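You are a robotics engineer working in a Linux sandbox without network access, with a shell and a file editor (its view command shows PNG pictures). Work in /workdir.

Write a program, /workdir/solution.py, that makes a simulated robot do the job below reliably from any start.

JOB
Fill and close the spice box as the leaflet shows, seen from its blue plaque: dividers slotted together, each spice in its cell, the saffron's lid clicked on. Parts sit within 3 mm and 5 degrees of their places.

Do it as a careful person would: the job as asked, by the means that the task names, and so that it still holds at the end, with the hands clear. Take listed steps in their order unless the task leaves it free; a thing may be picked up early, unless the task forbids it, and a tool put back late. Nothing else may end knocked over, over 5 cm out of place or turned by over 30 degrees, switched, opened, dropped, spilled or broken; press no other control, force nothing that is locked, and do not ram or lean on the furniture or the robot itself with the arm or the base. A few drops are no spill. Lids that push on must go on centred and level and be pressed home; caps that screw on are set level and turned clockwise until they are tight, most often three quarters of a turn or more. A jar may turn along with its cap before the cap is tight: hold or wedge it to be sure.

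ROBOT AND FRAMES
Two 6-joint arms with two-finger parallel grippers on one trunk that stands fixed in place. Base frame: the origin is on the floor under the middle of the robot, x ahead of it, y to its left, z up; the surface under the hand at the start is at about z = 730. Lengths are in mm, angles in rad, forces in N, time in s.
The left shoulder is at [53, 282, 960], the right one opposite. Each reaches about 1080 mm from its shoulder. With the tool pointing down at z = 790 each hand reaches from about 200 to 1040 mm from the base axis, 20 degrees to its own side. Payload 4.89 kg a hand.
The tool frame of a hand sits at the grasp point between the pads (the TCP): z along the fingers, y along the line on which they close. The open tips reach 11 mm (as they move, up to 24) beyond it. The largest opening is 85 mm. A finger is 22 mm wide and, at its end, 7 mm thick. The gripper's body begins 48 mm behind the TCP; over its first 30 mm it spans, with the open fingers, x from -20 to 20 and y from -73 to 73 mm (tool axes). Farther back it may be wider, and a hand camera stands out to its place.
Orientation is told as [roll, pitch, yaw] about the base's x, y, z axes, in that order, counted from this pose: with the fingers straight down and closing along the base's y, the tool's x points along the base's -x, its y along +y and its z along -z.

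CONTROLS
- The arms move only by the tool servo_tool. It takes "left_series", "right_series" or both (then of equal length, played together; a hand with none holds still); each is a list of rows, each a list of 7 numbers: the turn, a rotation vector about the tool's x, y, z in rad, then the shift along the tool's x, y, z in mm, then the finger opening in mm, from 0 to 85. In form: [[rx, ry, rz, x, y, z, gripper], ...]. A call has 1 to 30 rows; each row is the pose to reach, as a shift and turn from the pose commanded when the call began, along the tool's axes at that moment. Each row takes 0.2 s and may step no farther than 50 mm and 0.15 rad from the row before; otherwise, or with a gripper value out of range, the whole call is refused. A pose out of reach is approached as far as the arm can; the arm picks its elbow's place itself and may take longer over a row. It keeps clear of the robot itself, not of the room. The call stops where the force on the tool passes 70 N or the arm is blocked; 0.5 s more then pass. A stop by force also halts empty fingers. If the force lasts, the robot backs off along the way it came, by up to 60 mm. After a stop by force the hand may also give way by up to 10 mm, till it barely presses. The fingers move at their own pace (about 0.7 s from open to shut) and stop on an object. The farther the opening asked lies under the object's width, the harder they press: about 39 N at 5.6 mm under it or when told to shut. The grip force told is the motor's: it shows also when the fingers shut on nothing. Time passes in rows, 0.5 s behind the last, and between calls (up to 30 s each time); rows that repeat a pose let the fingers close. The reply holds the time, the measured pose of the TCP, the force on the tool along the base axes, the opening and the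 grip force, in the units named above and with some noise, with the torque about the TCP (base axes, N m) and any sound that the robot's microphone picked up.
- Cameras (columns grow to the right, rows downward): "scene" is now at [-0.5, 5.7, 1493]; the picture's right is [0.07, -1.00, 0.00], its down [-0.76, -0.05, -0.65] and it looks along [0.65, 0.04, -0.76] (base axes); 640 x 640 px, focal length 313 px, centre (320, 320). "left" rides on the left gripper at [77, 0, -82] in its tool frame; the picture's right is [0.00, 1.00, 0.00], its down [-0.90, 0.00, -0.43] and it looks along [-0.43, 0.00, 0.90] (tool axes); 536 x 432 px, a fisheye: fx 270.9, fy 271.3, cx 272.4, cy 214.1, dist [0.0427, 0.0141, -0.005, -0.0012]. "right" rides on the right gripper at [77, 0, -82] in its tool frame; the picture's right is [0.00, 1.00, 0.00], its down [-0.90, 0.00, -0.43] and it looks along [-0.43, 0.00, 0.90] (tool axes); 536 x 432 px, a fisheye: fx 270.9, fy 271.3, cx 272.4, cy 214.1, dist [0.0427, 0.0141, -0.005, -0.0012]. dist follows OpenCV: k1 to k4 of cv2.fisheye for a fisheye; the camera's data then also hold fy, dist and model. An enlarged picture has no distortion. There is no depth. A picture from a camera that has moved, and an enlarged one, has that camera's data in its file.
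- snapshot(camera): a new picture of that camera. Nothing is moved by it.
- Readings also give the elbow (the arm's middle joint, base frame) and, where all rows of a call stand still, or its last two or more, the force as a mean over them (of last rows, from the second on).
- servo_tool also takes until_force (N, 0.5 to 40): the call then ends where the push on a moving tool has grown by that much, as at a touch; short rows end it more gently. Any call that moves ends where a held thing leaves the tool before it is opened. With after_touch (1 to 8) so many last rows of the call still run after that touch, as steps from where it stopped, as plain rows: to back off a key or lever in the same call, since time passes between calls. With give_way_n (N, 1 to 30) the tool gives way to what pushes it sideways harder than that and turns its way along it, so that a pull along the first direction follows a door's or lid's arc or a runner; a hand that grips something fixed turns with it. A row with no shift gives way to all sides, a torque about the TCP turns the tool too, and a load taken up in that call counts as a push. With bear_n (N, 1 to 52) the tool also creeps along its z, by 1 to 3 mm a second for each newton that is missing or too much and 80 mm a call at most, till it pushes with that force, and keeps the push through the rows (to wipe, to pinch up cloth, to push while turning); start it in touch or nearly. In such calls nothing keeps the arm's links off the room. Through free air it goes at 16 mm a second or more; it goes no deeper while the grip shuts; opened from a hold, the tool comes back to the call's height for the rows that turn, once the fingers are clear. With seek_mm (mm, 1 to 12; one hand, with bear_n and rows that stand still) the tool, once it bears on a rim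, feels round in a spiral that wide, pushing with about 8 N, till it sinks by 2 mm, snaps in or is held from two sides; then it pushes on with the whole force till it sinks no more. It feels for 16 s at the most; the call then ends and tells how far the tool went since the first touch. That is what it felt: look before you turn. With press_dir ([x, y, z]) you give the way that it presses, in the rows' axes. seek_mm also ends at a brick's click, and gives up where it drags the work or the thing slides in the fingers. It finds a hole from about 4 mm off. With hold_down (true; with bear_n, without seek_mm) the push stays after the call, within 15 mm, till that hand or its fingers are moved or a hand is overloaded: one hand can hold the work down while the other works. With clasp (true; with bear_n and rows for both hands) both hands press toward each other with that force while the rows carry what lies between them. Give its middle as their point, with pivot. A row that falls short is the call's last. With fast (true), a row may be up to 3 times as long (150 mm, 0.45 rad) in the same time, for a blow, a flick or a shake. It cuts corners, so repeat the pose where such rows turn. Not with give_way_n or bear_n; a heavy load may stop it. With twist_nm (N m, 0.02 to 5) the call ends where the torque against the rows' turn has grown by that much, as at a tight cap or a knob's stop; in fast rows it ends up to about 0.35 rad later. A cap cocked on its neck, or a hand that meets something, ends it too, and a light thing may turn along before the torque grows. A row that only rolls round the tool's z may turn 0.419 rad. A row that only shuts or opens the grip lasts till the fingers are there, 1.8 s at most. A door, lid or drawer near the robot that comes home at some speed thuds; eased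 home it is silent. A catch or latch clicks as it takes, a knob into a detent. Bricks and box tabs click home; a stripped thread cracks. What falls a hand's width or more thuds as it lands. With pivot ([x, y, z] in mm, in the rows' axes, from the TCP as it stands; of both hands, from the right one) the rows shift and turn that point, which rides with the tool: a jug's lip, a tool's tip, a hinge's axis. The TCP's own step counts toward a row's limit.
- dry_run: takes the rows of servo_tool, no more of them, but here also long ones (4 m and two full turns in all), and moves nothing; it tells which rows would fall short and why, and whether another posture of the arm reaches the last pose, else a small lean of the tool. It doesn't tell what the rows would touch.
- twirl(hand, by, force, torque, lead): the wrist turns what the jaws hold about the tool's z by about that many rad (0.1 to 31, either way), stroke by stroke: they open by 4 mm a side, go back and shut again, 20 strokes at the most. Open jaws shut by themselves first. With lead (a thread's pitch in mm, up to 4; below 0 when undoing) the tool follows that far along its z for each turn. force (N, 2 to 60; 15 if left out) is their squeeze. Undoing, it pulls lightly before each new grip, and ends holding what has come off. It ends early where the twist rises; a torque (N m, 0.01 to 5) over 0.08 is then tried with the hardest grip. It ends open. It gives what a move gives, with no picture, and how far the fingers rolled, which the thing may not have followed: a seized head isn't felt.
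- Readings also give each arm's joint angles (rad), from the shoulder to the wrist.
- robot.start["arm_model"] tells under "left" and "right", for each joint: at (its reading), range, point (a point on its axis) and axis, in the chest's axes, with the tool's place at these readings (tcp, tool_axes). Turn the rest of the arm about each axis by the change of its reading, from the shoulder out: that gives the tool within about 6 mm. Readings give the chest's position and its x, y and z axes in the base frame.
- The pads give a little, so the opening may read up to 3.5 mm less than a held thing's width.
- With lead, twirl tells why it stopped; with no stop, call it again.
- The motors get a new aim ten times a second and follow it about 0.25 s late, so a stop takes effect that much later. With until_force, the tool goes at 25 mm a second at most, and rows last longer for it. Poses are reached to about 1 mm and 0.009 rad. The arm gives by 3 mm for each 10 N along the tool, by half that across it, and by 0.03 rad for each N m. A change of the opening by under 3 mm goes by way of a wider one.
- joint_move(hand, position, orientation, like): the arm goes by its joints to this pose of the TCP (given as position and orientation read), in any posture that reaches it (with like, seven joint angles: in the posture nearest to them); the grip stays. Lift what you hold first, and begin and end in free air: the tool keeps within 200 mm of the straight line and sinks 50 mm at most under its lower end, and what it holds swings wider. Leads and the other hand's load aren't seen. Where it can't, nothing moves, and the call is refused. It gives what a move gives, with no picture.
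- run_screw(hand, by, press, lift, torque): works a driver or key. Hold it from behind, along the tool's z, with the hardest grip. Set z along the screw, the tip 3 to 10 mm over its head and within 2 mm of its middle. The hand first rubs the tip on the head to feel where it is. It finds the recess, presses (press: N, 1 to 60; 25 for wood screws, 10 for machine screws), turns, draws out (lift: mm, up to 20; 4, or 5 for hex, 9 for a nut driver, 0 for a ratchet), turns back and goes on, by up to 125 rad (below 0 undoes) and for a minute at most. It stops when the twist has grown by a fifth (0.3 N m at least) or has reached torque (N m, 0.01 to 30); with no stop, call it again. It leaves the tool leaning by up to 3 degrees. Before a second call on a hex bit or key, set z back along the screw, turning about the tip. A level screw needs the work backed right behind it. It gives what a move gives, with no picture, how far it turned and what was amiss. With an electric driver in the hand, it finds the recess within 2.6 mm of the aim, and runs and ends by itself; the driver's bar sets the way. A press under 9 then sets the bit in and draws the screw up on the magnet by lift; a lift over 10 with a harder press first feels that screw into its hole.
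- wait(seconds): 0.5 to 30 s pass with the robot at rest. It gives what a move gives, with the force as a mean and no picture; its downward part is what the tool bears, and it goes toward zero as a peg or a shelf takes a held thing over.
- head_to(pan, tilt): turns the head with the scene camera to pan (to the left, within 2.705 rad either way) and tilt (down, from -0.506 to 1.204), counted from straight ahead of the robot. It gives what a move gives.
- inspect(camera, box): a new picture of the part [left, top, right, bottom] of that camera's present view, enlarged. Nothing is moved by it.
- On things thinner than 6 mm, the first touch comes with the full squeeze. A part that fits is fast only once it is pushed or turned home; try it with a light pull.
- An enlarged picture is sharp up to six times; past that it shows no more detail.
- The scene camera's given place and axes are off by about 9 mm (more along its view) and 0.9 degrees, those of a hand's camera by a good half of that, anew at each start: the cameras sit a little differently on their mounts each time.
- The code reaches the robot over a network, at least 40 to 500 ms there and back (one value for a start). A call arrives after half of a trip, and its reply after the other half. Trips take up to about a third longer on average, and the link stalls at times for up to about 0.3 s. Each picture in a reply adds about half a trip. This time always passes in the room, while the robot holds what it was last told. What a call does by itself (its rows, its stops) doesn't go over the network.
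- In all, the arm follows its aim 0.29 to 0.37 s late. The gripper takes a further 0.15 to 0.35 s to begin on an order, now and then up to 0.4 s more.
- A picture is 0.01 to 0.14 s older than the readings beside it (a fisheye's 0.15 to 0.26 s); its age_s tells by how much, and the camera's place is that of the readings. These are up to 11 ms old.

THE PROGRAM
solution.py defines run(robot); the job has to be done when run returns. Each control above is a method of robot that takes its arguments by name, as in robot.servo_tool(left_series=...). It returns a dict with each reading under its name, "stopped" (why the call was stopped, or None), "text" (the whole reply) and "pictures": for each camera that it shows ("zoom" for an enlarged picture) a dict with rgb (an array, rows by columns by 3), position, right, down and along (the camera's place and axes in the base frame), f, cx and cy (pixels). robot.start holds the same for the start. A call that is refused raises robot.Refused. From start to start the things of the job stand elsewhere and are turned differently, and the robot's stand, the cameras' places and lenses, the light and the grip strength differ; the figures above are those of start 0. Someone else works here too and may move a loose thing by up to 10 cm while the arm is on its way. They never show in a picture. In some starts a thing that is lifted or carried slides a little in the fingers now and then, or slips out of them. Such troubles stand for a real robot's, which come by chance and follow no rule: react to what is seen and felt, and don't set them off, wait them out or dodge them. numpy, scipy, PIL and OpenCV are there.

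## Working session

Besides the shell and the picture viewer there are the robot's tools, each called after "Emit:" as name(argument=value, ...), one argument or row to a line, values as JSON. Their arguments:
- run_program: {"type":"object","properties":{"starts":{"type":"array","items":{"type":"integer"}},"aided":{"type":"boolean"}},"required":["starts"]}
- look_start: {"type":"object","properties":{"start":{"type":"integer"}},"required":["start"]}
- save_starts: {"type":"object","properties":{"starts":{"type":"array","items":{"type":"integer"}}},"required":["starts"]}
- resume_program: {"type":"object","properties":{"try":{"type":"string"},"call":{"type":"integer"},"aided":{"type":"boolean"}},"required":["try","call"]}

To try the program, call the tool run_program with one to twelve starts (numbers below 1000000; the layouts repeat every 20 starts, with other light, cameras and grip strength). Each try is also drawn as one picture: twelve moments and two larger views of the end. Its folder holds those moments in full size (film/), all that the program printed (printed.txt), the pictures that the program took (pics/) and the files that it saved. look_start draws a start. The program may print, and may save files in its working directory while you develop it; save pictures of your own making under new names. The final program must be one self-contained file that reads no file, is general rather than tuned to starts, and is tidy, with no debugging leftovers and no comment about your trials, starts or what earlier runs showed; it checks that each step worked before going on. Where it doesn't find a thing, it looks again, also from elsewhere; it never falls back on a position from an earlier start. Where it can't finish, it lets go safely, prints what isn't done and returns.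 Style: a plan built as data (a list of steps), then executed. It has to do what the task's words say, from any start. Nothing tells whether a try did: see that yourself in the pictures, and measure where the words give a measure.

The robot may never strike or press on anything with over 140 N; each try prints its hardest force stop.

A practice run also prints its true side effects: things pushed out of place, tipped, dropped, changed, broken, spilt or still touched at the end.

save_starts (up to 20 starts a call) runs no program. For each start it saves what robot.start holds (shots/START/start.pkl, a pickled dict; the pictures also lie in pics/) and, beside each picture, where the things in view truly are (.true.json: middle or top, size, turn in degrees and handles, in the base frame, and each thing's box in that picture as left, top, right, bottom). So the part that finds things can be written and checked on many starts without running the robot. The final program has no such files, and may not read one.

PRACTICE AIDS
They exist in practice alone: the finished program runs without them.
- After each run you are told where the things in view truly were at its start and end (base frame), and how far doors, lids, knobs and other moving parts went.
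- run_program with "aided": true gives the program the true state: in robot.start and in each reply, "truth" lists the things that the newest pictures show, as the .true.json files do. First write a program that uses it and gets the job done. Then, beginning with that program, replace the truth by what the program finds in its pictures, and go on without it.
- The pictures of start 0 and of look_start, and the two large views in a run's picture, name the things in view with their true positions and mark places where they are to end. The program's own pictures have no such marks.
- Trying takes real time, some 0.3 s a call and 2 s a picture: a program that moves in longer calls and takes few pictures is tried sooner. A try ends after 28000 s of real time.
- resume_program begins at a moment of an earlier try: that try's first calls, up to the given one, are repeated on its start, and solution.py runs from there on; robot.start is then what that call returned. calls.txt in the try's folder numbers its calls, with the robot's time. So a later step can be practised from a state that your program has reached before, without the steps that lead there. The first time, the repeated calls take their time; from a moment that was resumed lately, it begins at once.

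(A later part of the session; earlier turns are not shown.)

```bash
cd /workdir && sed -n 268,600p src/e_job.py
```

```text
def hover(job, goal, z):
    """Measure the box from over its middle, with a part in hand; gives its goal, which follows the box."""
    hand = job.busy
    for _ in range(3):
        carry(hand, pose(at_height(job.box, z), *goal()[3:]))
        if sight_box(job, hand, hand.look()):
            return goal()
    raise Trouble("the box does not stay in one place")


def carry(hand, goal):
    """Move sideways and turn only at the nearer end of the way, clear of what stands at the back."""
    hand.rise(goal[2])
    near, far = sorted((hand.aim, goal), key=lambda end: end[0])
    if far[0] > max(BACK, near[0] + 30):
        hand.move(pose((near[0], far[1], hand.aim[2]), *far[3:]), 25, rest=0)
    hand.move(goal, 25)


def work_in(hand, goal, fit):
    """Lower a held part into its place; where it catches, aim better or wiggle it."""
    start = shifted(goal, z=fit.depth + 10)
    hand.travel(start, hand.aim[2], 15)
    hand.settle(start)
    base = hand.aim

    def down(z, force, step):
        return hand.aim[2] > goal[2] + z and hand.touch(pose(at_height(base, goal[2] + z), *base[3:]), force, step)

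    def hangs():
        """Whether one end of the part rests on something."""
        return abs(hand.torque[1]) > fit.torque

    caught = np.inf
    for attempt in range(8):
        if hand.at[2] < caught - 2 and not (attempt and hangs()):
            down(fit.depth - 4, fit.force, 1) or hangs() or down(6, 4, 2) or down(-6, 4, 1)
        caught = hand.at[2]
        dbg('depth', hand.at[2] - goal[2], 'off', hand.at - goal)
        if caught < goal[2] + fit.slack:
            return
        level = pose(at_height(base, hand.aim[2]), *base[3:])
        if attempt % 2 == 0 and caught > goal[2] + fit.depth - 1 and apart(hand.at, goal) > 1.0:
            base[:2] += 0.8 * (goal - hand.at)[:2]
            hand.play([shifted(level, z=2), *[pose(at_height(base, level[2] + 2), *base[3:])] * 3])
            caught = np.inf
            continue
        radius = fit.wiggle * (1 + 0.4 * attempt)
        hand.play([level + [*(radius * heading(k * np.pi / 3))[:2], 0, fit.swing * np.sin(k * 0.7), 0, 0]
                   for k in range(12)] + [level] * 2, bear_n=fit.force)
    raise Trouble("it does not go in")


def leave(job, top, yaw=0.0):
    """Let go of the part in hand, which stands at this place now."""
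    job.busy.release()
    job.places[job.taken[0]] = np.array([*top, yaw])
    job.taken = None


def withdraw(hand):
    """Open a hand that is not parked, draw it back along its fingers and park it."""
    if apart(hand.at, PARKED[hand.side]) > 20:
        hand.release()
        hand.move(drawn_back(hand.aim, 70), 10, rest=0)
        park(hand)


def let_go(job):
    """After trouble: put back what is still held, open the fingers and lift them clear."""
    hand, taken, job.taken = job.busy, job.taken, None
    withdraw(job.left if hand is job.right else job.right)
    if taken and hand.held_width:
        origin = taken[1]
        try:
            carry(hand, shifted(origin, z=70))
            work_in(hand, origin, PUT_BACK)
            hand.touch(pose(at_height(hand.aim, TABLE), *hand.aim[3:]), 2, 2)
        except Trouble as trouble:
            print(f"  putting it back: {trouble}")
    if taken and apart(hand.at, taken[1]) > 5:
        way = hand.at - taken[1]
        share = max(1 - SLIP_LAG / apart(hand.at, taken[1]), 0.0)
        job.places[taken[0]][[0, 1, 3]] += share * way[[0, 1, 3]]
    hand.release()
    hand.move(drawn_back(hand.aim, 30), 10, rest=0)
    hand.rise(CLEAR + 20)


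# ---------------------------------------------------------------- the dividers

DIVIDERS = ("far dark divider", "near dark divider", "left pale divider", "right pale divider")  # as in the rack
SURE = 0.58  # a rating that leaves no doubt about a find
MEETING = np.array([(505, 0, TABLE + 135), (540, 220, TABLE + 135)])  # the corners of the room for a hand-over


def in_rack(job, slot):
    """The x, y, z and yaw of a divider's top in its slot of the rack."""
    top = at_height(job.rack, RACK_TOP) + (slot - 1.5) * RACK_PITCH * heading(job.rack[2])
    return np.array([*top, wrap(job.rack[2] + np.pi / 2, np.pi)])


def follow_rack(job, slot, top):
    """Correct the rack's place by a divider that has been measured in it."""
    job.rack[2] += wrap(top[3] - in_rack(job, slot)[3], np.pi)
    job.rack[:2] += (top - in_rack(job, slot))[:2]


def in_grooves(job, slot):
    """The x, y, z and yaw of its top in the box: the dark ones run along the plaque's side, the pale ones across."""
    ahead, left, yaw = ((GROOVE, 0, np.pi / 2), (-GROOVE, 0, np.pi / 2), (0, GROOVE, 0), (0, -GROOVE, 0))[slot]
    return np.array([*job.in_box(ahead, left, BOX_TOP), wrap(job.box[2] + yaw, np.pi)])


def pick_from_rack(job, slot):
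    """Measure, grip and lift a divider that stands in the rack; gives how it is held."""
    hand, top = job.use(job.left), in_rack(job, slot)
    for height in (TABLE + 150, TABLE + 130):
        hand.travel(pose(at_height(top, height), top[3]), CLEAR, grip=40.0)
        view = hand.look(top[:3] + np.outer([-125, 125], heading(top[3])))
        top = needed(find_divider(view, top, slot > 1), f"the {DIVIDERS[slot]}")
    follow_rack(job, slot, top)
    job.places[DIVIDERS[slot]], grip = top, pose(top[:3] + UP, top[3])
    hand.move(shifted(grip, z=33), grip=18.0)
    held = take(job, DIVIDERS[slot], grip, DIVIDER_THICK, top[:3], turn(top[3] * UP))
    hand.rise(TABLE + 105, 15)
    return held


def search_around(job, slot, spot, reach, hint=None):
    """Seek a divider near a spot (x, y, z, yaw); gives a rating, the divider and what else is around."""
    middle = at_height(spot, TABLE + 25)
    views = look_around(job, job.left, middle, wrap(spot[3], np.pi), reach + 70)
    others = []
    for other in range(len(DIVIDERS) - 1, slot, -1):
        expected = standing(in_rack(job, other))
        rating, seen = DividerSearch(views, [GROUND], other > 1).follow(expected)
        dbg('   neighbour', other, rating, seen.middle - expected.middle, seen.axes[:, 2])
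        others.append(seen if rating > 0.3 else expected)
        if other == len(DIVIDERS) - 1 and rating > 0.5 and apart(seen.middle, expected.middle) > 4:
            follow_rack(job, other, spot_of(seen))
    blocks = job.blocks(slot) + others
    search = DividerSearch(views, blocks, slot > 1)
    rating, divider = search.find(middle, reach, hint)
    dbg('search', spot, rating, divider and divider.middle)
    if divider is not None:
        divider = search.slots_up(divider)
        divider = divider._replace(axes=divider.axes * ([1, -1, -1] if slot > 1 else 1))
    return rating, divider, blocks


def spot_of(divider):
    return np.array([*divider.middle, np.arctan2(divider.axes[1, 0], divider.axes[0, 0])])


def seek_divider(job, slot):
    """Find a divider wherever it is and however it lies; gives it and what else is around."""
    rack, box = in_rack(job, slot), in_grooves(job, slot)
    last, finds = job.places.get(DIVIDERS[slot], rack), []
    around = [last + [*150 * heading(k * np.pi / 2), 0] for k in range(4)]
    for spot in (last, rack, box, *around):
        rating, divider, blocks = search_around(job, slot, spot, 100)
        if rating > 0.35 and (rating < SURE or apart(divider.middle, spot) > 25):
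            first_rating, first = rating, divider
            rating, divider, blocks = search_around(job, slot, spot_of(first), 50, first)
            if apart(divider.middle, first.middle) < 3:
                rating = max(rating, first_rating)
        finds.append((rating, divider, blocks))
        if rating > SURE:
            break
    rating, divider, blocks = max(finds, key=lambda find: find[0])
    job.places[DIVIDERS[slot]] = spot_of(needed(divider if rating > 0.45 else None, f"the {DIVIDERS[slot]}"))
    return divider, blocks


def slide_onto(job, hand, goal, opening):
    """Bring the open fingers along their own direction to a grip."""
    hand.travel(drawn_back(goal, 110), CLEAR, grip=opening)
    if not hand.approach(drawn_back(goal, 35)):
        raise met_something(job, goal)
    hand.settle(drawn_back(goal, 35))
    if hand.touch(drawn_back(hand.aim, -36), 2, 2):
        if (goal - hand.at)[:3] @ tool_axes(*goal[3:])[:, 2] > 3:
            raise met_something(job, goal)
        hand.play([drawn_back(hand.aim, 1.2)] * 2)


def nudge(job, divider, blocks, skip):
    """Push a divider that cannot be gripped to where it can."""
    hand, pushes = job.busy, sorted(possible_pushes(divider, blocks), key=lambda push: -push[0])
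    if not pushes:
        raise Trouble("there is no room to grip it")
    _, axes, start, end = pushes[skip % len(pushes)]
    dbg('push', start, end)
    slide_onto(job, hand, pose_of(start + UP, axes), 0.0)
    hand.touch(shifted(hand.aim, *end - start), 3, 2)
    hand.move(shifted(hand.aim, *3 * unit(start - end)), 10, rest=0)
    hand.rise(CLEAR)


def hand_over(job, name, held, along):
    """The left hand holds a divider by its edges, so far from its middle; the right takes it by its top."""
    left, right = job.left, job.right
    place = np.clip(left.aim[:3], *MEETING)
    yaw = left.bearing(place) + 1.1
    axes = tool_axes(yaw, 0.0, np.pi / 4) @ TOOL_DOWN
    goals = [pose_of(place, axes * [way, way, 1] @ held[1].T) for way in (1, -1)]
    goal = min(goals, key=lambda goal: tool_axes(*goal[3:])[2, 2])
    goal[3] = yaw + wrap(goal[3] - yaw + np.pi / 2) - np.pi / 2
    left.rise(place[2])
    left.move(goal, 25)
    left.settle(goal)
    tool = tool_axes(*left.at[3:])
    top = left.at[:3] + tool @ held[0] + DIVIDER_HIGH / 2 * axes[:, 2]
    offset = along - np.copysign(max(66, abs(along)), along)
    grip = pose(top + offset * tool[:, 0] + 4 * axes[:, 2], yaw, 0.0, np.pi / 4)
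    dbg('hand over', goal, top, grip)
    slide_onto(job, right, grip, 26.0)
    held = hold(job, right, name, DIVIDER_THICK, top, axes)
    job.places[name][:] = [*top, yaw]
    withdraw(left)
    return held


def stand_up(job, held):
    """Stand a divider across a corner of the box, from where it can be taken by its middle."""
    hand, toward = job.busy, job.right.bearing(job.box) + np.pi
    corner = toward + wrap(job.box[2] + np.pi / 4 - toward, np.pi / 2)
    top, yaw = at_height(job.box, BOX_TOP + DIVIDER_HIGH) + 60 * heading(corner), wrap(corner + np.pi / 2, np.pi)
    goal = tool_for(held, top, yaw)
    hand.move(pose(hand.aim, hand.aim[3], *goal[4:]), 25)
    carry(hand, shifted(goal, z=60))
    hand.move(shifted(goal, z=15), 15)
    hand.settle(shifted(goal, z=15))
    hand.touch(shifted(hand.aim, z=-55), 1.5, 1)
    leave(job, top, yaw)
    hand.rise(CLEAR)


def best_grip(job, divider, blocks):
    """The best grip that is in reach, or None; those that have failed before count for less."""
    def merit(pair):
        return pair[0] - 8 * sum(apart(other, pair[1].place) < 8 for other in job.barred)

    beyond = []
    for _, grip in sorted(possible_grips(divider, blocks), key=merit, reverse=True):
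        goal = pose_of(grip.place, grip.axes)
        if not any((np.abs(goal - other) < [25, 25, 25, 0.1, 0.1, 0.1]).all() for other in beyond):
            if job.left.reaches(drawn_back(goal, 110), goal):
                return grip
            beyond.append(goal)
    return None


def pick_fallen(job, slot):
    """Take up a divider from wherever it is, upright and by its middle.

    Gives how it is held, or None if it is in its grooves already.
    """
    name = DIVIDERS[slot]
    for again in range(5):
        hand = job.use(job.left)
        look_at_box(job, hand)
        divider, blocks = seek_divider(job, slot)
        top = divider.middle + DIVIDER_HIGH / 2 * divider.axes[:, 2]
        ends = top + np.outer([-DIVIDER_HALF, DIVIDER_HALF], divider.axes[:, 0])
        if divider.axes[2, 2] > 0.98 and clearance(ends, [standing(in_grooves(job, slot))]).max() < 1.6:
            return None
        grip = best_grip(job, divider, blocks)
        if grip is None:
            nudge(job, divider, blocks, again + job.attempt - 1)
            continue
        goal = pose_of(grip.place, grip.axes)
        dbg('regrip', name, divider.middle, divider.axes[:, 2], goal, grip.opening, grip.flat, grip.along, grip.direct)
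        slide_onto(job, hand, goal, grip.opening)
        job.barred.append(goal)
        if grip.flat:
            held = hold(job, hand, name, DIVIDER_HIGH, divider.middle, divider.axes)
        else:
            held = hold(job, hand, name, DIVIDER_THICK, top, grip.axes @ TOOL_DOWN)
        hand.move(drawn_back(hand.aim, 30), 8, rest=0)
        hand.rise(hand.aim[2] + 60, 15)
        if grip.direct:
            return held
        stand_up(job, hand_over(job, name, held, grip.along) if grip.flat else held)
    raise Trouble("it cannot be taken by its middle")


def fit_divider(job, slot):
    rack_lost = job.attempt == 1 and DIVIDERS[0] not in job.places
    if rack_lost:
        find_rack_and_lid(job)
    held = pick_from_rack(job, slot) if job.attempt == 0 or rack_lost else pick_fallen(job, slot)
    if held is not None:
        yaw = in_grooves(job, slot)[3] - job.box[2]
        goal = hover(job, lambda: tool_for(held, in_grooves(job, slot)[:3], job.box[2] + yaw), TABLE + 105)
        work_in(job.left, goal, DIVIDER_FIT)
        leave(job, in_grooves(job, slot)[:3], job.box[2] + yaw)
    height = job.left.feel(in_grooves(job, slot)[:3], 7)
    dbg('CHECK divider', height - BOX_TOP)
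    if abs(height - BOX_TOP) > 2.5:
        raise Trouble(f"its top is {height - BOX_TOP:.0f} mm over the box's")


# ---------------------------------------------------------------- a cup or the cap that has gone astray

SEARCH_SPOTS = lattice((450, 720), (-260, 0, 260), [TABLE])


def hand_near(job, place):
    return job.left if place[1] > 0 else job.right


def find_fallen(job, name):
    """A cup or the cap, however it lies: near its last place, else anywhere on the table."""
    def search(place, radius):
        views = look_around(job, hand_near(job, place), at_height(place, TABLE + 30), 0.0, radius)
        return DiscSearch(views, job.blocks(len(DIVIDERS), name), DISCS[name])

    last, finds = job.places.get(name, job.box), [(0.45, None, None)]
    for spot in (last, *sorted(SEARCH_SPOTS, key=lambda spot: apart(spot, last))):
        for rating, guess in search(spot, 170).guesses(spot, 160)[:3]:
            dbg('guess', name, rating, guess.middle, guess.axes[:, 2])
            if rating > 0.26:
                close = search(guess.middle, 80)
                rating, block = close.guesses(guess.middle, 30)[0]
                share, block = close.fit(block)
                dbg('close', name, rating, share, block.middle, block.axes[:, 2])
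                if rating + share > SURE:
                    return close.top_first(block, job.fallen.get(name, 0 * UP))
                finds.append((rating + share, close, block))
    _, close, block = max(finds, key=lambda find: find[0])
```

```bash
cd /workdir && for s in 108 116; do echo == $s; awk '/STEP close the box 0/{f=1} f' runs/035_start$s/dbg.txt | cut -c1-220 | head -90; done
```

```text
== 108
#604 STEP close the box 0
#605    play left 4 {} None [785.19 122.54 918.33 -0.0050 0.150 -0.0050] 0.20 0.02 84.70 
#606    square [719.58 122.00 0.0002] 1.00 58
#607    play left 12 {} None [881.07 368.04 975.90 -0.0040 0.0050 -0.0030] 0.40 -0.02 84.70 
#609    play left 8 {} None [912.21 364.97 900.37 -0.0050 0.101 -0.0050] 0.30 -0.01 84.70 
#610    lid [-0.929 -1.903 -0.0959 0.0001 0.0006 0.0169] 0.95
#611    play left 4 {} None [872.93 363.10 859.90 0.171 0.0000 -0.0020] 0.00 0.01 47.90 
#612    play left 4 {} None [873.13 363.90 824.00 0.169 0.0000 -0.0010] 0.20 -0.00 47.90 
#613    play left 3 {} None [871.03 365.00 825.80 0.178 0.0000 -0.0020] 0.00 -0.00 47.90 
#614    play left 3 {} None [870.13 363.60 827.00 0.169 0.0000 -0.0020] 0.50 0.02 47.90 
#615    play left 8 {'until_force': 4} None [870.93 363.70 795.50 0.169 0.0000 -0.0020] -0.40 0.02 47.90 
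#616    play left 5 {} None [870.93 363.80 795.50 0.169 0.0000 -0.0020] 0.00 0.01 25.60 
#616 held lid [0.509 0.323 26.80]
#617    play left 7 {} None [870.43 363.10 868.20 0.169 0.0000 -0.0020] -4.00 -0.01 25.60 
#618    play left 8 {} None [722.03 366.00 868.60 0.171 0.0000 -0.0020] -3.50 -0.01 25.60 
#619    play left 15 {} None [724.03 123.40 868.20 -0.0030 0.0030 -0.0050] -2.80 0.03 26.00 
#620    lid [1.000 0.507 -6.02 0.0005 0.0058 0.0175] 0.98
#621    play left 1 {} None [721.93 122.98 868.20 -0.0210 -0.0060 -0.0030] -3.40 -0.02 26.00 
#622    play left 7 {} None [721.53 122.18 847.90 -0.0210 -0.0060 -0.0030] -3.70 0.01 26.00 
#623    play left 3 {} None [718.83 121.68 849.70 -0.0210 -0.0060 -0.0030] -3.30 -0.03 25.30 
#624    play left 15 {'until_force': 2.0} stopped in row 15 touch [719.53 121.98 838.80 -0.0210 -0.0060 -0.0030] -2.30 0.09 25.30 
#624 depth 6.49 off [0.659 0.408 6.49 0.0013 0.0005 -0.0005]
#625    play left 14 {'bear_n': 2.0} None [719.53 121.48 838.70 -0.0210 -0.0070 -0.0020] -1.00 -0.06 25.30 
#625 depth 6.39 off [0.659 -0.0918 6.39 0.0013 -0.0005 0.0005]
#626    play left 14 {'bear_n': 2.0} None [719.33 121.58 838.70 -0.0190 -0.0070 -0.0020] -0.80 0.03 25.30 
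#626 depth 6.39 off [0.459 0.0082 6.39 0.0033 -0.0005 0.0005]
#627    play left 14 {'bear_n': 2.0} None [719.73 121.08 838.40 -0.0250 -0.0090 -0.0020] -1.30 0.04 25.30 
#627 depth 6.09 off [0.859 -0.492 6.09 -0.0027 -0.0025 0.0005]
#628    play left 14 {'bear_n': 2.0} None [720.03 121.08 838.30 -0.0240 -0.0070 -0.0050] -1.80 0.11 25.30 
#628 depth 5.99 off [1.159 -0.492 5.99 -0.0017 -0.0005 -0.0025]
#629    play left 4 {} None [718.63 121.98 840.00 -0.0240 -0.0070 -0.0050] -3.70 -0.03 25.30 
#630    play left 6 {'until_force': 2.0} stopped in row 4  touch [718.83 121.78 838.20 -0.0240 -0.0070 -0.0050] -0.80 0.06 25.30 
#630 depth 5.89 off [-0.0409 0.208 5.89 -0.0017 -0.0005 -0.0025]
#631    play left 14 {'bear_n': 2.0} None [719.13 121.48 838.20 -0.0220 -0.0060 -0.0050] -1.50 -0.06 25.30 
#631 depth 5.89 off [0.259 -0.0918 5.89 0.0003 0.0005 -0.0025]
#632    play left 14 {'bear_n': 2.0} None [718.73 121.98 838.20 -0.0220 -0.0070 -0.0050] -2.00 -0.05 25.30 
#632 depth 5.89 off [-0.141 0.408 5.89 0.0003 -0.0005 -0.0025]
#633    play left 14 {'bear_n': 2.0} None [718.93 121.78 838.20 -0.0260 -0.0090 -0.0060] -0.40 -0.01 25.30 
#633 TROUBLE it does not go in 
#634    play left 4 {} None [717.93 121.18 864.60 -0.0260 -0.0070 -0.0060] -3.30 0.01 25.30 
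#635    play left 12 {} None [718.63 364.08 866.10 0.171 -0.0020 0.0030] -3.60 -0.00 25.30 
#636    play left 12 {} None [871.43 363.28 864.30 0.171 0.0000 -0.0030] -3.60 0.01 25.30 
#637    play left 1 {} None [871.43 363.28 864.40 0.171 0.0000 -0.0020] -2.50 0.01 25.30 
#638    play left 8 {} None [870.63 363.28 834.70 0.171 0.0000 -0.0020] -3.20 0.03 25.30 
#639    play left 3 {} None [868.33 363.88 835.40 0.171 0.0000 -0.0020] -3.40 0.00 25.30 
#640    play left 3 {} None [867.73 363.48 836.20 0.180 0.0000 0.0050] -3.20 0.01 25.30 
#641    play left 16 {'until_force': 2.0} None [868.33 362.98 820.20 0.180 0.0000 0.0050] -2.90 -0.00 25.30 
#642    play left 11 {'until_force': 4} stopped in row 11 touch [869.73 361.98 802.00 0.180 0.0070 0.0020] -2.10 0.02 25.30 
#642 depth 6.10 off [2.024 -1.250 6.10 0.0052 0.0054 -0.0006]
#643    play left 30 {'until_force': 2} stopped in row 2  touch [869.13 362.98 801.50 0.180 0.0070 0.0020] -2.10 0.01 25.30 
#644    play left 5 {} None [869.13 362.88 801.50 0.180 0.0070 0.0020] 0.20 -0.00 36.90 
#645    play left 3 {} None [868.13 360.28 832.40 0.180 0.0070 0.0020] 0.30 -0.01 36.90 
#646    play left 4 {} None [867.33 362.68 879.70 0.180 0.0070 0.0020] -0.10 -0.01 36.90 
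#646 STEP close the box 1
#647    play left 8 {} None [878.43 364.28 978.40 0.0000 -0.0020 -0.0070] 0.60 0.01 85.30 
#649    play left 8 {} None [913.30 364.39 900.51 0.0010 0.0960 -0.0050] 0.30 -0.03 85.30 
#650    lid [-1.263 -0.548 0.0867 -0.0017 0.0045 0.0832] 0.96
#651    play left 12 {} None [786.70 123.66 917.92 0.0000 0.148 -0.0020] -0.20 -0.02 85.30 
#652    square [719.59 122.09 0.0006] 1.00 58
#653    centre [778.73 63.03 783.00] [0.400 0.1000 0.0000] 0.97
#653 CHECK cell sumac [0.400 0.1000 0.0000]
#654    centre [778.69 122.13 783.00] [-0.200 0.400 0.0000] 0.98
#654 CHECK cell rose [-0.200 0.400 0.0000]
#655    centre [778.65 181.23 783.00] [-0.200 1.000 0.0000] 0.98
#655 CHECK cell nigella [-0.200 1.000 0.0000]
#656    centre [719.63 62.99 783.00] [-0.200 0.700 0.0000] 0.93
#656 CHECK cell salt [-0.200 0.700 0.0000]
#657    centre [719.59 122.09 786.00] [0.1000 -0.200 0.0000] 0.97
#657 CHECK cell cap [0.1000 -0.200 0.0000]
#658    centre [719.55 181.19 783.00] [0.700 0.400 0.0000] 0.98
#658 CHECK cell cardamom [0.700 0.400 0.0000]
#659    centre [660.53 62.95 783.00] [0.1000 -0.500 0.0000] 0.96
#659 CHECK cell cumin [0.1000 -0.500 0.0000]
#660    centre [660.49 122.05 783.00] [-0.200 0.1000 0.0000] 0.98
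#660 CHECK cell chilli [-0.200 0.1000 0.0000]
#661    centre [660.45 181.15 783.00] [-0.200 0.700 0.0000] 0.98
#661 CHECK cell turmeric [-0.200 0.700 0.0000]
#662    play left 4 {} None [786.05 123.62 918.12 0.0000 0.148 -0.0020] -0.70 0.01 85.30 
#663    square [719.59 122.07 0.0000] 1.00 58
#664    play left 12 {} None [878.93 364.94 977.80 -0.0040 0.0030 0.0000] 0.00 0.04 85.30 
#666    play left 8 {} None [910.77 363.61 899.56 -0.0030 0.100 -0.0030] 0.80 -0.00 85.30 
#667    lid [-0.0266 -0.0492 0.0021 -0.0027 0.0036 0.0001] 0.96
#668    play left 5 {} None [871.95 365.04 859.43 0.255 0.0070 -0.0050] 0.60 0.03 48.00 
#669    play left 4 {} None [872.35 364.64 826.53 0.253 0.0070 -0.0050] -0.30 0.02 48.00 
#670    play left 3 {} None [870.45 363.04 825.63 0.264 -0.0020 -0.0070] -0.40 -0.02 48.00 
#671    play left 3 {} None [870.15 363.84 826.23 0.255 0.0070 0.0030] 1.40 -0.03 48.00 
#672    play left 8 {'until_force': 4} None [870.45 363.04 796.73 0.255 0.0070 0.0030] -1.20 0.02 48.00 
#673    play left 5 {} None [870.45 362.94 796.63 0.255 0.0070 0.0030] -0.30 0.02 25.80 
#673 held lid [0.942 0.444 27.85]
#674    play left 7 {} None [869.15 362.74 868.03 0.255 0.0070 0.0030] -4.20 -0.06 25.80 
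== 116
#545 STEP close the box 0
#546    play left 4 {} None [782.02 68.14 918.80 0.0040 0.155 -0.0070] 0.20 -0.01 85.00 
#547    square [720.46 70.20 -0.0050] 1.00 58
#548    play left 13 {} None [916.58 333.27 975.18 0.0020 0.0090 -0.0050] -0.10 0.00 85.00 
#550    play left 7 {} None [917.81 336.38 897.48 0.0020 0.105 -0.0070] 1.40 -0.02 85.00 
#551    lid [-1.532 0.990 -0.0672 -0.0001 -0.0005 0.0224] 1.00
#552    play left 7 {} None [906.48 333.67 858.79 0.602 0.0050 0.0000] -0.10 -0.03 47.90 
#553    play left 4 {} None [906.78 332.57 824.99 0.600 0.0070 0.0000] -0.20 0.01 47.90 
#554    play left 3 {} None [907.58 335.77 825.39 0.601 -0.0020 -0.0040] 0.60 -0.00 47.90 
#555    play left 8 {'until_force': 4} None [906.88 335.67 794.89 0.601 -0.0020 -0.0040] -0.10 0.02 47.90 
#556    play left 5 {} None [906.78 335.67 794.99 0.601 -0.0020 -0.0060] 1.20 0.03 25.70 
#556 held lid [-1.280 -0.361 26.26]
#557    play left 7 {} None [908.18 336.47 866.09 0.601 0.0000 -0.0040] -3.70 0.01 25.70 
#558    play left 10 {} None [718.88 337.47 867.29 0.601 -0.0020 -0.0060] -4.00 0.03 25.70 
#559    play left 16 {} None [720.28 66.97 868.49 -0.0020 0.0030 -0.0020] -3.00 -0.01 25.70 
#560    lid [0.0095 -0.0497 -0.219 -0.0001 0.0005 0.0012] 0.99
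#561    play left 1 {} None [719.08 67.92 868.15 -0.0020 0.0030 -0.0100] -2.70 0.02 25.70 
#562    play left 7 {} None [717.98 66.62 843.75 -0.0020 0.0030 -0.0100] -3.20 0.03 26.40 
#563    play left 3 {} None [718.88 69.92 842.55 -0.0020 0.0030 -0.0100] -3.20 0.00 26.40 
#564    play left 13 {'until_force': 2.0} stopped in row 13 touch [718.78 70.32 831.25 -0.0020 0.0030 -0.0100] -1.90 -0.02 26.40 
#564 depth 5.27 off [-0.339 -0.0965 5.27 0.0016 0.0050 -0.0041]
#565    play left 14 {'bear_n': 2.0} None [718.28 70.62 830.75 -0.0020 -0.0020 -0.0070] -2.70 0.00 26.40 
#565 depth 4.77 off [-0.839 0.204 4.77 0.0016 -0.0000 -0.0011]
#566    play left 14 {'bear_n': 2.0} None [718.28 70.22 830.75 0.0000 0.0000 -0.0070] -0.20 0.03 26.40 
#566 depth 4.77 off [-0.839 -0.196 4.77 0.0036 0.0020 -0.0011]
#567    play left 14 {'bear_n': 2.0} None [718.08 70.52 830.65 -0.0040 -0.0040 -0.0070] 1.30 0.03 26.40 
#567 depth 4.67 off [-1.039 0.104 4.67 -0.0004 -0.0020 -0.0011]
#568    play left 14 {'bear_n': 2.0} None [718.48 70.62 830.65 0.0000 0.0020 -0.0070] -2.40 -0.02 26.40 
#568 depth 4.67 off [-0.639 0.204 4.67 0.0036 0.0040 -0.0011]
#569    play left 14 {'bear_n': 2.0} None [717.98 70.52 830.55 -0.0030 -0.0030 -0.0070] 0.80 0.08 26.40 
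#569 depth 4.57 off [-1.139 0.104 4.57 0.0006 -0.0010 -0.0011]
#570    play left 14 {'bear_n': 2.0} None [717.78 70.52 830.45 -0.0020 -0.0030 -0.0030] -2.30 0.05 26.40 
#570 depth 4.47 off [-1.339 0.104 4.47 0.0016 -0.0010 0.0029]
#571    play left 14 {'bear_n': 2.0} None [717.98 70.42 830.45 0.0020 0.0020 -0.0070] -1.90 -0.01 26.40 
#571 depth 4.47 off [-1.139 0.0035 4.47 0.0056 0.0040 -0.0011]
#572    play left 14 {'bear_n': 2.0} None [718.18 70.52 830.25 -0.0020 -0.0020 -0.0050] -3.70 0.03 26.40 
#572 TROUBLE it does not go in 
#573    play left 4 {} None [718.48 70.32 865.65 -0.0020 -0.0020 -0.0050] -3.40 0.03 26.40 
#574    play left 13 {} None [719.58 336.52 864.55 0.597 -0.0020 0.0000] -3.20 0.01 25.50 
#575    play left 13 {} None [906.48 335.22 863.95 0.595 -0.0020 0.0000] -3.70 0.01 25.50 
#576    play left 1 {} None [906.48 335.32 863.95 0.595 -0.0020 0.0000] -3.70 0.01 25.50 
#577    play left 8 {} None [906.88 336.52 834.45 0.595 -0.0020 0.0000] -2.90 -0.03 25.50 
#578    play left 3 {} None [908.78 338.52 835.25 0.595 -0.0020 0.0000] -4.00 0.04 25.50 
#579    play left 16 {'until_force': 2.0} None [908.58 337.52 819.65 0.595 -0.0020 0.0000] -2.90 0.04 25.50 
#580    play left 11 {'until_force': 4} stopped in row 11 touch [908.78 337.12 801.15 0.595 -0.0020 -0.0020] -1.30 -0.02 25.50 
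#580 depth 5.21 off [-0.486 -1.608 5.21 -0.0020 0.0045 -0.0019]
#581    play left 30 {'until_force': 2} stopped in row 2  touch [908.88 337.22 801.15 0.595 -0.0020 -0.0020] -0.90 -0.02 25.50 
#582    play left 5 {} None [908.88 337.22 801.15 0.595 -0.0020 -0.0020] -0.60 0.01 36.70 
#583    play left 3 {} None [907.98 337.12 832.85 0.595 -0.0020 -0.0020] 0.30 -0.00 36.70 
#584    play left 4 {} None [908.78 337.82 880.35 0.595 -0.0020 -0.0020] 0.60 0.00 36.70 
#584 STEP close the box 1
#585    play left 10 {} None [913.78 333.82 976.85 0.0020 0.0090 0.0000] -0.60 -0.01 85.10 
#587    play left 7 {} None [914.44 336.15 899.46 0.0020 0.0990 -0.0030] 0.40 0.05 85.10 
#588    lid [3.469 0.476 0.0008 0.0005 -0.0001 0.0650] 1.00
#589    play left 13 {} None [782.71 67.53 921.61 0.0020 0.152 -0.0070] -0.50 0.00 85.10 
#590    square [719.00 70.30 0.0004] 1.00 58
#591    centre [778.13 11.23 783.00] [-0.200 -1.400 0.0000] 0.96
#591 CHECK cell sumac [-0.200 -1.400 0.0000]
#592    centre [778.10 70.33 783.00] [-0.200 -0.200 0.0000] 0.97
#592 CHECK cell rose [-0.200 -0.200 0.0000]
#593    centre [778.08 129.43 783.00] [0.700 0.1000 0.0000] 0.97
#593 CHECK cell nigella [0.700 0.1000 0.0000]
#594    centre [719.03 11.20 783.00] [1.000 1.000 0.0000] 0.92
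#594 CHECK cell salt [1.000 1.000 0.0000]
#595    centre [719.00 70.30 786.00] [0.700 0.400 0.0000] 0.95
#595 CHECK cell cap [0.700 0.400 0.0000]
#596    centre [718.98 129.40 783.00] [0.400 -0.500 0.0000] 0.96
#596 CHECK cell cardamom [0.400 -0.500 0.0000]
#597    centre [659.93 11.18 783.00] [-1.100 1.000 0.0000] 0.94
#597 CHECK cell cumin [-1.100 1.000 0.0000]
#598    centre [659.90 70.28 783.00] [0.1000 0.1000 0.0000] 0.96
#598 CHECK cell chilli [0.1000 0.1000 0.0000]
#599    centre [659.88 129.38 783.00] [-1.100 0.400 0.0000] 0.97
#599 CHECK cell turmeric [-1.100 0.400 0.0000]
#600    play left 4 {} None [781.59 67.41 921.54 0.0020 0.152 -0.0070] 0.10 -0.02 85.10 
#601    square [718.65 70.05 -0.0003] 1.00 58
#602    play left 13 {} None [916.03 335.40 976.66 0.0000 0.0050 -0.0070] 0.30 -0.05 85.10 
#604    play left 7 {} None [918.07 338.60 899.55 0.0000 0.103 -0.0030] 0.10 0.00 85.10 
#605    lid [0.0095 0.112 -0.197 -0.0000 -0.0016 0.0004] 1.00
#606    play left 8 {} None [907.96 335.44 860.82 0.661 0.0050 0.0020] 0.70 -0.00 48.50 
#607    play left 4 {} None [908.16 335.54 827.52 0.661 0.0050 0.0020] 0.30 0.02 48.50 
#608    play left 3 {} None [910.86 337.74 825.12 0.670 -0.0020 -0.0040] -0.70 0.01 48.50 
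#609    play left 3 {} None [910.66 338.64 825.32 0.661 -0.0020 -0.0040] -0.80 -0.02 48.50 
#610    play left 8 {'until_force': 4} None [909.66 338.54 796.42 0.661 -0.0020 -0.0040] -0.40 -0.03 48.50 
#611    play left 5 {} None [909.66 338.44 796.52 0.661 -0.0020 -0.0050] 0.30 -0.03 25.40 
#611 held lid [-0.773 -0.508 27.99]
#612    play left 7 {} None [909.76 337.14 868.42 0.661 -0.0020 -0.0040] -2.90 0.00 25.40 
#613    play left 10 {} None [716.86 337.84 868.52 0.662 0.0020 -0.0020] -3.50 -0.02 25.40 
#614    play left 16 {} None [716.56 67.44 871.12 0.0030 0.0050 -0.0020] -2.80 0.01 25.40 
#615    lid [0.294 0.0647 0.385 0.0001 0.0002 0.0010] 1.00
```

```bash
cd /workdir && cat runs/035_start113/printed.txt | head -30; awk '/STEP put the saffron in its cell 0/{f=1} /STEP put the cardamom/{f=0} f' runs/035_start113/dbg.txt | grep -v "square\|centre" | cut -c1-200 | head -150
```

```text
put the saffron in its cell: the part slipped out of the fingers
put the saffron in its cell: the part slipped out of the fingers
put the saffron in its cell: the part slipped out of the fingers
put the saffron in its cell: the part slipped out of the fingers
put the cumin in its cell: the part slipped out of the fingers
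The box is filled and closed.
#294 STEP put the saffron in its cell 0
#295    play left 9 {} None [570.90 -100.83 911.47 0.0020 -0.0050 -0.0020] 0.10 -0.03 85.30 
#296    play left 27 {'until_force': 4} None [500.50 -205.33 937.87 0.0020 -0.0050 -0.0040] 0.30 -0.01 85.30 
#297    play left 2 {} None [500.50 -205.33 937.87 0.0020 -0.0050 -0.0040] -0.80 0.03 85.30 
#298    disc [484.04 -205.35 776.00 24.19] (0.88)
#298 pick saffron [484.04 -205.35 776.00] left 0.00 0.68 0.00
#299    play left 22 {'until_force': 4} None [483.32 -206.56 829.69 0.0020 -0.0050 -0.0040] -0.80 0.00 85.30 
#300    play left 2 {} None [483.32 -206.56 829.89 0.0020 -0.0050 -0.0040] 0.30 -0.03 85.30 
#303    play left 1 {} None [483.38 -206.59 829.87 0.0020 -0.0050 -0.0040] 0.10 0.00 61.40 
#304    play left 5 {'until_force': 4} None [483.18 -204.89 804.97 0.0020 -0.0050 -0.0040] -0.60 -0.03 61.40 
#305    play left 2 {} None [483.18 -204.89 805.17 0.0020 -0.0050 -0.0040] 0.10 0.02 61.40 
#306    play left 3 {} None [484.28 -204.89 805.37 0.0020 0.0050 0.0030] 0.10 -0.01 61.40 
#307    play left 6 {'until_force': 4} None [484.28 -205.59 784.27 0.0020 0.0050 0.0050] 0.40 -0.02 61.40 
#308    play left 5 {} None [484.18 -205.59 784.77 0.0020 0.0050 0.0050] 0.80 0.03 47.90 
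#308 held saffron [-0.598 0.598 8.77]
#309    play left 8 {} None [485.38 -205.19 859.57 0.0020 0.0050 0.0050] -0.10 -0.01 47.90 
#310    play left 18 {} stopped in row 13 (left hand): the held thing left the tool; the commanded pose is now the measured one [483.58 32.91 861.27 0.417 0.0040 0.0020] -0.80 0.03 0.10 
#310 TROUBLE the part slipped out of the fingers 
#311    play left 5 {} None [483.58 31.71 861.57 0.415 0.0040 0.0020] 0.90 -0.00 10.60 
#312    play left 3 {} None [483.18 31.01 891.77 0.415 0.0040 0.0020] -0.30 0.04 10.60 
#312 STEP put the saffron in its cell 1
#313    play left 6 {} None [484.08 31.31 891.67 -0.0020 0.0020 0.0020] 0.60 -0.01 84.70 
#314    play left 18 {'until_force': 4} None [500.38 -37.69 938.27 -0.0020 0.0020 0.0020] -0.30 -0.02 84.70 
#315    play left 2 {} None [500.38 -37.59 938.37 -0.0020 0.0020 0.0020] 0.30 -0.03 84.70 
#316    disc [497.34 -56.58 776.00 24.13] (0.82)
#317    play left 4 {} None [500.52 -38.17 980.76 -0.0020 0.0020 0.0020] 0.00 0.01 84.70 
#318    play left 18 {} None [469.82 468.93 1060.86 -0.0020 0.0020 0.0020] 0.70 -0.01 84.70 
#319    play right 18 {} None [400.23 33.09 1032.70 0.0030 0.197 0.0000] 0.20 -0.03 85.30 
#321    play right 8 {} None [471.04 124.70 1034.93 0.0030 0.197 0.0000] 0.40 -0.01 85.30 
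#323    play right 8 {} None [543.03 35.29 1037.35 0.0050 0.155 0.0010] 0.30 0.01 85.30 
#325    play right 8 {} None [472.19 -56.89 1035.14 0.0050 0.190 0.0000] 1.10 0.01 85.30 
#326    disc [496.85 -55.61 777.23 24.02] (0.81, 0.85, 0.94)
#326 noted saffron [496.85 -55.61 776.00]
#327    play right 15 {} None [470.35 -449.32 1061.43 0.0040 0.0020 -0.0040] 0.00 0.02 85.30 
#328    play left 13 {} None [504.42 67.43 967.06 -0.0020 0.0040 0.0030] -0.20 0.01 84.70 
#329    play left 27 {'until_force': 4} None [512.52 -56.47 939.86 -0.0020 0.0020 0.0020] -0.10 -0.01 84.70 
#330    play left 2 {} None [512.72 -56.27 939.96 -0.0020 0.0020 0.0020] -0.10 -0.02 84.70 
#331    disc [497.31 -56.51 776.00 24.10] (0.89)
#331 pick saffron [497.31 -56.51 776.00] left 0.00 0.68 0.00
#332    play left 22 {'until_force': 4} None [497.55 -59.01 830.48 -0.0020 0.0020 0.0020] -0.60 0.02 84.70 
#333    play left 2 {} None [497.55 -58.91 830.58 -0.0020 0.0020 0.0020] -0.20 0.00 84.70 
#336    play left 1 {} None [497.50 -58.97 830.71 -0.0020 0.0020 0.0020] -0.10 -0.01 60.70 
#337    play left 6 {'until_force': 4} None [497.80 -57.87 805.81 -0.0020 0.0020 0.0020] -0.20 0.01 60.70 
#338    play left 2 {} None [497.70 -57.87 805.81 -0.0020 0.0020 0.0020] -0.10 0.01 60.70 
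#339    play left 3 {} None [497.60 -56.77 805.01 -0.0020 0.0020 0.0020] 1.00 -0.01 60.70 
#340    play left 3 {} None [498.40 -55.67 805.01 -0.0020 -0.0090 -0.0050] -0.20 0.06 60.70 
#341    play left 6 {'until_force': 4} None [499.10 -54.67 784.61 -0.0020 -0.0070 -0.0050] 0.30 -0.00 60.70 
#342    play left 5 {} None [499.10 -54.67 784.81 -0.0010 -0.0070 -0.0070] 0.20 0.02 48.50 
#342 held saffron [0.853 -1.371 8.81]
#343    play left 8 {} None [498.00 -55.77 860.31 -0.0020 -0.0070 -0.0050] -0.40 0.00 48.50 
#344    play left 12 {} stopped in row 12 (left hand): the held thing left the tool; the commanded pose is now the measured one [498.80 151.23 859.11 0.595 -0.0070 -0.0100] 0.10 -0.04 0.00 
#344 TROUBLE the part slipped out of the fingers 
#345    play left 5 {} None [499.00 150.23 859.21 0.594 -0.0070 -0.0120] -0.30 -0.03 10.90 
#346    play left 4 {} None [498.50 150.73 889.31 0.594 -0.0070 -0.0100] 0.50 -0.01 10.90 
#346 STEP put the saffron in its cell 2
#347    play left 7 {} None [498.70 150.53 888.81 0.0000 -0.0020 -0.0040] -0.20 0.00 85.30 
#348    play left 18 {'until_force': 4} None [513.60 78.63 937.91 0.0000 -0.0020 -0.0020] -0.10 0.01 85.30 
#349    play left 2 {} None [513.70 78.63 938.01 0.0000 -0.0020 -0.0040] 0.50 0.02 85.30 
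#351    play left 9 {} None [440.80 8.45 1035.40 -0.0040 0.201 0.0020] -0.40 -0.01 85.30 
#353    play left 8 {} None [514.56 99.90 1036.41 -0.0050 0.173 -0.0040] 1.40 0.03 85.30 
#355    play left 8 {} None [587.94 9.34 1038.91 -0.0050 0.136 -0.0020] -0.50 0.00 85.30 
#357    play left 8 {} None [513.88 -81.35 1036.11 -0.0040 0.173 0.0000] 0.00 -0.01 85.30 
#358 noted saffron None
#358 noted saffron None
#359    play left 10 {} None [392.70 61.95 1034.53 -0.0040 0.196 0.0020] 0.80 -0.00 85.30 
#361    play left 10 {} None [547.37 109.60 1037.80 -0.0030 0.157 -0.0040] -0.40 -0.02 85.30 
#363    play left 9 {} None [694.47 58.15 1041.83 -0.0040 0.0840 -0.0010] 0.90 -0.00 85.30 
#365    play left 9 {} None [831.02 98.74 1046.96 -0.0050 0.0170 0.0000] -0.10 0.03 85.30 
#367    play left 18 {} None [470.65 470.21 1058.59 -0.0070 0.0030 -0.0020] -0.10 0.01 85.30 
#368    play right 13 {} None [382.95 -150.42 1033.43 0.0030 0.197 -0.0030] 0.00 0.02 85.30 
#370    play right 9 {} None [536.93 -119.87 1037.14 0.0050 0.164 -0.0020] 0.30 0.01 85.30 
#372    play right 9 {} None [693.01 -148.29 1043.74 0.0060 0.0870 0.0000] 0.00 -0.02 85.30 
#374    play right 9 {} None [828.90 -118.06 1048.24 0.0050 0.0230 0.0020] 0.10 0.03 85.30 
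#376    play right 12 {} None [820.27 -367.15 1046.62 0.0050 0.0210 0.0020] -0.20 0.00 85.30 
#378    play right 10 {} None [643.18 -398.36 1040.58 0.0050 0.110 -0.0010] 0.00 0.01 85.30 
#380    play right 10 {} None [463.54 -368.50 1036.42 0.0070 0.199 0.0020] 0.50 0.00 85.30 
#381    disc [835.36 -3.923 763.00 26.08] (0.10, 0.15, 1.00)
#381 noted saffron None
#381    disc [805.29 -133.21 778.75 23.69] (0.72, 0.88, 0.89)
#381 noted turmeric [805.29 -133.21 776.00]
#381    disc [840.67 -11.07 737.31 28.09] (0.88, 0.96, 1.00)
#381 noted cap [840.67 -11.07 742.00]
#381    disc [673.55 -21.02 778.08 23.55] (0.85, 0.96, 0.96)
#381 noted cumin [673.55 -21.02 776.00]
#381    disc [664.81 -151.03 777.10 23.65] (0.85, 0.86, 1.00)
#381 noted chilli [664.81 -151.03 776.00]
#381    disc [507.46 77.03 775.96 24.14] (0.65, 0.68, 1.00)
#381 noted cardamom [507.46 77.03 776.00]
#382    play right 8 {} None [470.11 -449.48 1062.58 0.0050 0.0030 -0.0020] -0.20 0.03 85.30 
#383    play left 17 {} None [797.15 178.41 918.69 -0.0050 0.148 0.0020] 0.60 -0.00 85.30 
#386    play left 15 {} None [503.35 -50.54 898.21 -0.0030 0.0020 -0.0040] 0.50 0.02 85.30 
#388    play left 8 {} None [567.14 13.49 885.12 -0.0050 0.199 0.0030] 0.50 0.03 85.30 
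#391    play left 8 {} None [475.36 78.37 898.95 -0.0050 -0.0010 0.0020] 0.30 0.01 85.30 
#393    play left 8 {} None [566.51 141.94 884.97 -0.0050 0.199 0.0020] 0.00 0.00 85.30 
#396    play left 8 {} None [505.40 207.82 898.91 -0.0070 -0.0020 -0.0020] -0.50 0.02 85.30 
#397 guess saffron 0.34 [366.03 85.23 754.01] [-0.0666 0.137 0.988]
#399    play left 13 {} None [371.01 -45.14 898.81 -0.0070 -0.0020 -0.0030] 0.60 0.01 85.30 
#402    play left 8 {} None [434.34 20.64 885.91 -0.0070 0.200 0.0000] -0.50 -0.01 85.30 
#405    play left 8 {} None [342.73 84.69 897.19 -0.0070 -0.0040 -0.0020] 1.00 -0.01 85.30 
#408    play left 8 {} None [435.87 150.03 883.83 -0.0070 0.201 -0.0030] -0.20 -0.01 85.30 
#411    play left 8 {} None [373.44 214.67 897.15 -0.0050 0.0020 0.0000] -0.20 0.01 85.30 
#412 close saffron 0.30 0.42 [365.74 87.82 750.87] [-0.0617 0.0461 0.997]
#412    end 1 245 ([-0.0056 -0.0142 -0.300], [0.0421 0.0621 0.351])
#412    end -1 0 0
#412    odds -0.83
#413 turning saffron left [365.74 87.82 753.00] [0.0001 -0.0000 -1.000] [363.51 89.49 759.59 -0.642 -0.400 0.0000] 70.60 48.60 0.90
#414    play left 11 {} None [329.65 114.21 861.11 -0.642 -0.402 -0.0030] 0.80 0.02 71.10 
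#415    play left 15 {'until_force': 4} None [353.15 97.41 791.11 -0.642 -0.402 -0.0030] 0.00 -0.02 71.10 
#416    play left 2 {} None [352.95 97.41 791.31 -0.642 -0.402 -0.0030] 0.00 0.00 71.10 
#417    play left 19 {'until_force': 2} None [363.95 89.41 759.11 -0.642 -0.402 -0.0030] 0.30 0.00 71.10 
#418    play left 5 {} None [363.85 89.41 759.41 -0.642 -0.402 -0.0030] 0.10 -0.02 48.40 
#418 held saffron [0.239 -0.126 6.86]
#419    play left 11 {} None [362.45 88.01 859.91 -0.642 -0.402 -0.0030] -0.90 0.03 48.40 
#420 landing [500.30 -60.67 763.62 0.363 0.900 0.0000]
#421    play left 14 {} None [500.05 -61.19 860.41 0.358 -0.403 -0.0040] -1.00 -0.02 48.40 
#422    play left 13 {} None [499.65 -61.49 860.41 0.358 0.897 -0.0020] -0.90 0.01 48.40 
#423    play left 17 {'until_force': 4} None [500.15 -61.49 776.31 0.358 0.897 -0.0020] -0.20 -0.01 48.40 
#424    play left 2 {} None [500.05 -61.49 776.21 0.358 0.895 -0.0020] -0.20 0.00 48.40 
#425    play left 25 {'until_force': 1.5} stopped in row 17 touch [500.25 -61.69 762.11 0.358 0.897 -0.0020] 0.70 -0.03 48.40 
#426    play left 5 {} None [500.25 -61.69 762.11 0.358 0.897 -0.0020] 1.60 0.01 59.40 
#427    play left 6 {} None [543.25 -44.19 799.91 0.360 0.897 -0.0020] 0.10 -0.02 59.40 
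#428    play left 6 {} None [543.85 -45.09 880.01 0.358 0.895 -0.0020] 0.30 -0.01 59.40 
#429    play left 9 {} None [543.25 -44.69 879.81 0.358 0.0000 -0.0020] -0.10 0.02 59.40 
#430    play left 7 {} None [543.75 -44.39 979.81 0.358 0.0000 -0.0030] 0.40 0.01 59.40 
#431    play left 19 {} None [471.45 470.01 1058.11 -0.0020 -0.0020 -0.0020] -0.10 0.02 84.90 
#433    play right 13 {} None [499.21 -190.78 900.58 0.0050 0.0040 -0.0020] -0.50 -0.02 85.30 
#435    play right 8 {} None [561.80 -125.39 886.51 0.0070 0.199 0.0000] 0.10 -0.02 85.30 
#438    play right 8 {} None [468.86 -62.09 900.84 0.0050 0.0030 -0.0050] 0.40 0.00 85.30 
#440    play right 8 {} None [560.68 3.545 884.99 0.0050 0.201 0.0000] -0.20 0.02 85.30 
#443    play right 8 {} None [498.02 68.55 899.54 0.0050 0.0040 0.0040] 0.30 -0.01 85.30 
#444 guess saffron 0.39 [500.96 -68.66 755.18] [0.919 0.394 0.0044]
#446    play right 12 {} None [506.38 -198.96 900.61 0.0050 0.0040 0.0040] -0.30 0.03 85.30 
#448    play right 8 {} None [567.00 -133.08 886.03 0.0070 0.203 0.0000] -0.30 0.00 85.30 
#451    play right 8 {} None [475.59 -68.61 899.44 0.0050 0.0030 0.0000] 0.20 0.05 85.30 
#453    play right 8 {} None [567.27 -3.405 884.96 0.0070 0.203 0.0010] 0.80 -0.02 85.30 
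#456    play right 8 {} None [505.13 61.76 900.11 0.0050 0.0050 -0.0030] -0.10 0.02 85.30 
#457 close saffron 0.26 0.45 [501.87 -68.68 754.93] [0.923 0.385 0.0176]
#457    end 1 0 0
#457    end -1 98 ([0.697 0.646 -0.785], [0.0578 0.102 0.135])
#457    odds -0.80
#458 turning saffron right [501.87 -68.68 754.30] [-0.923 -0.385 -0.0000] [499.30 -69.76 760.89 0.395 -0.400 0.0000] 70.60 48.60 0.90
#459    play right 10 {} None [456.93 -85.60 865.02 0.403 -0.398 0.0020] -0.80 0.01 71.20 
#460    play right 16 {'until_force': 4} None [483.93 -74.90 794.42 0.403 -0.396 0.0020] -0.60 0.01 71.20 
#461    play right 2 {} None [483.93 -74.90 794.42 0.403 -0.398 0.0020] -0.70 0.01 71.20 
#462    play right 3 {} None [485.93 -75.50 794.32 0.394 -0.398 0.0020] 0.30 0.03 71.20 
#463    play right 3 {} None [486.83 -74.60 793.42 0.394 -0.398 0.0020] 0.40 -0.01 71.20 
#464    play right 18 {'until_force': 2} None [499.63 -69.60 759.42 0.394 -0.398 0.0020] 0.50 0.01 71.20 
#465    play right 5 {} None [499.53 -69.60 759.42 0.394 -0.398 0.0020] 1.20 0.01 47.40 
#465 held saffron [-0.336 -0.0629 5.70]
#466    play right 11 {} None [500.53 -69.70 862.02 0.394 -0.398 0.0020] 0.20 0.05 47.40 
```

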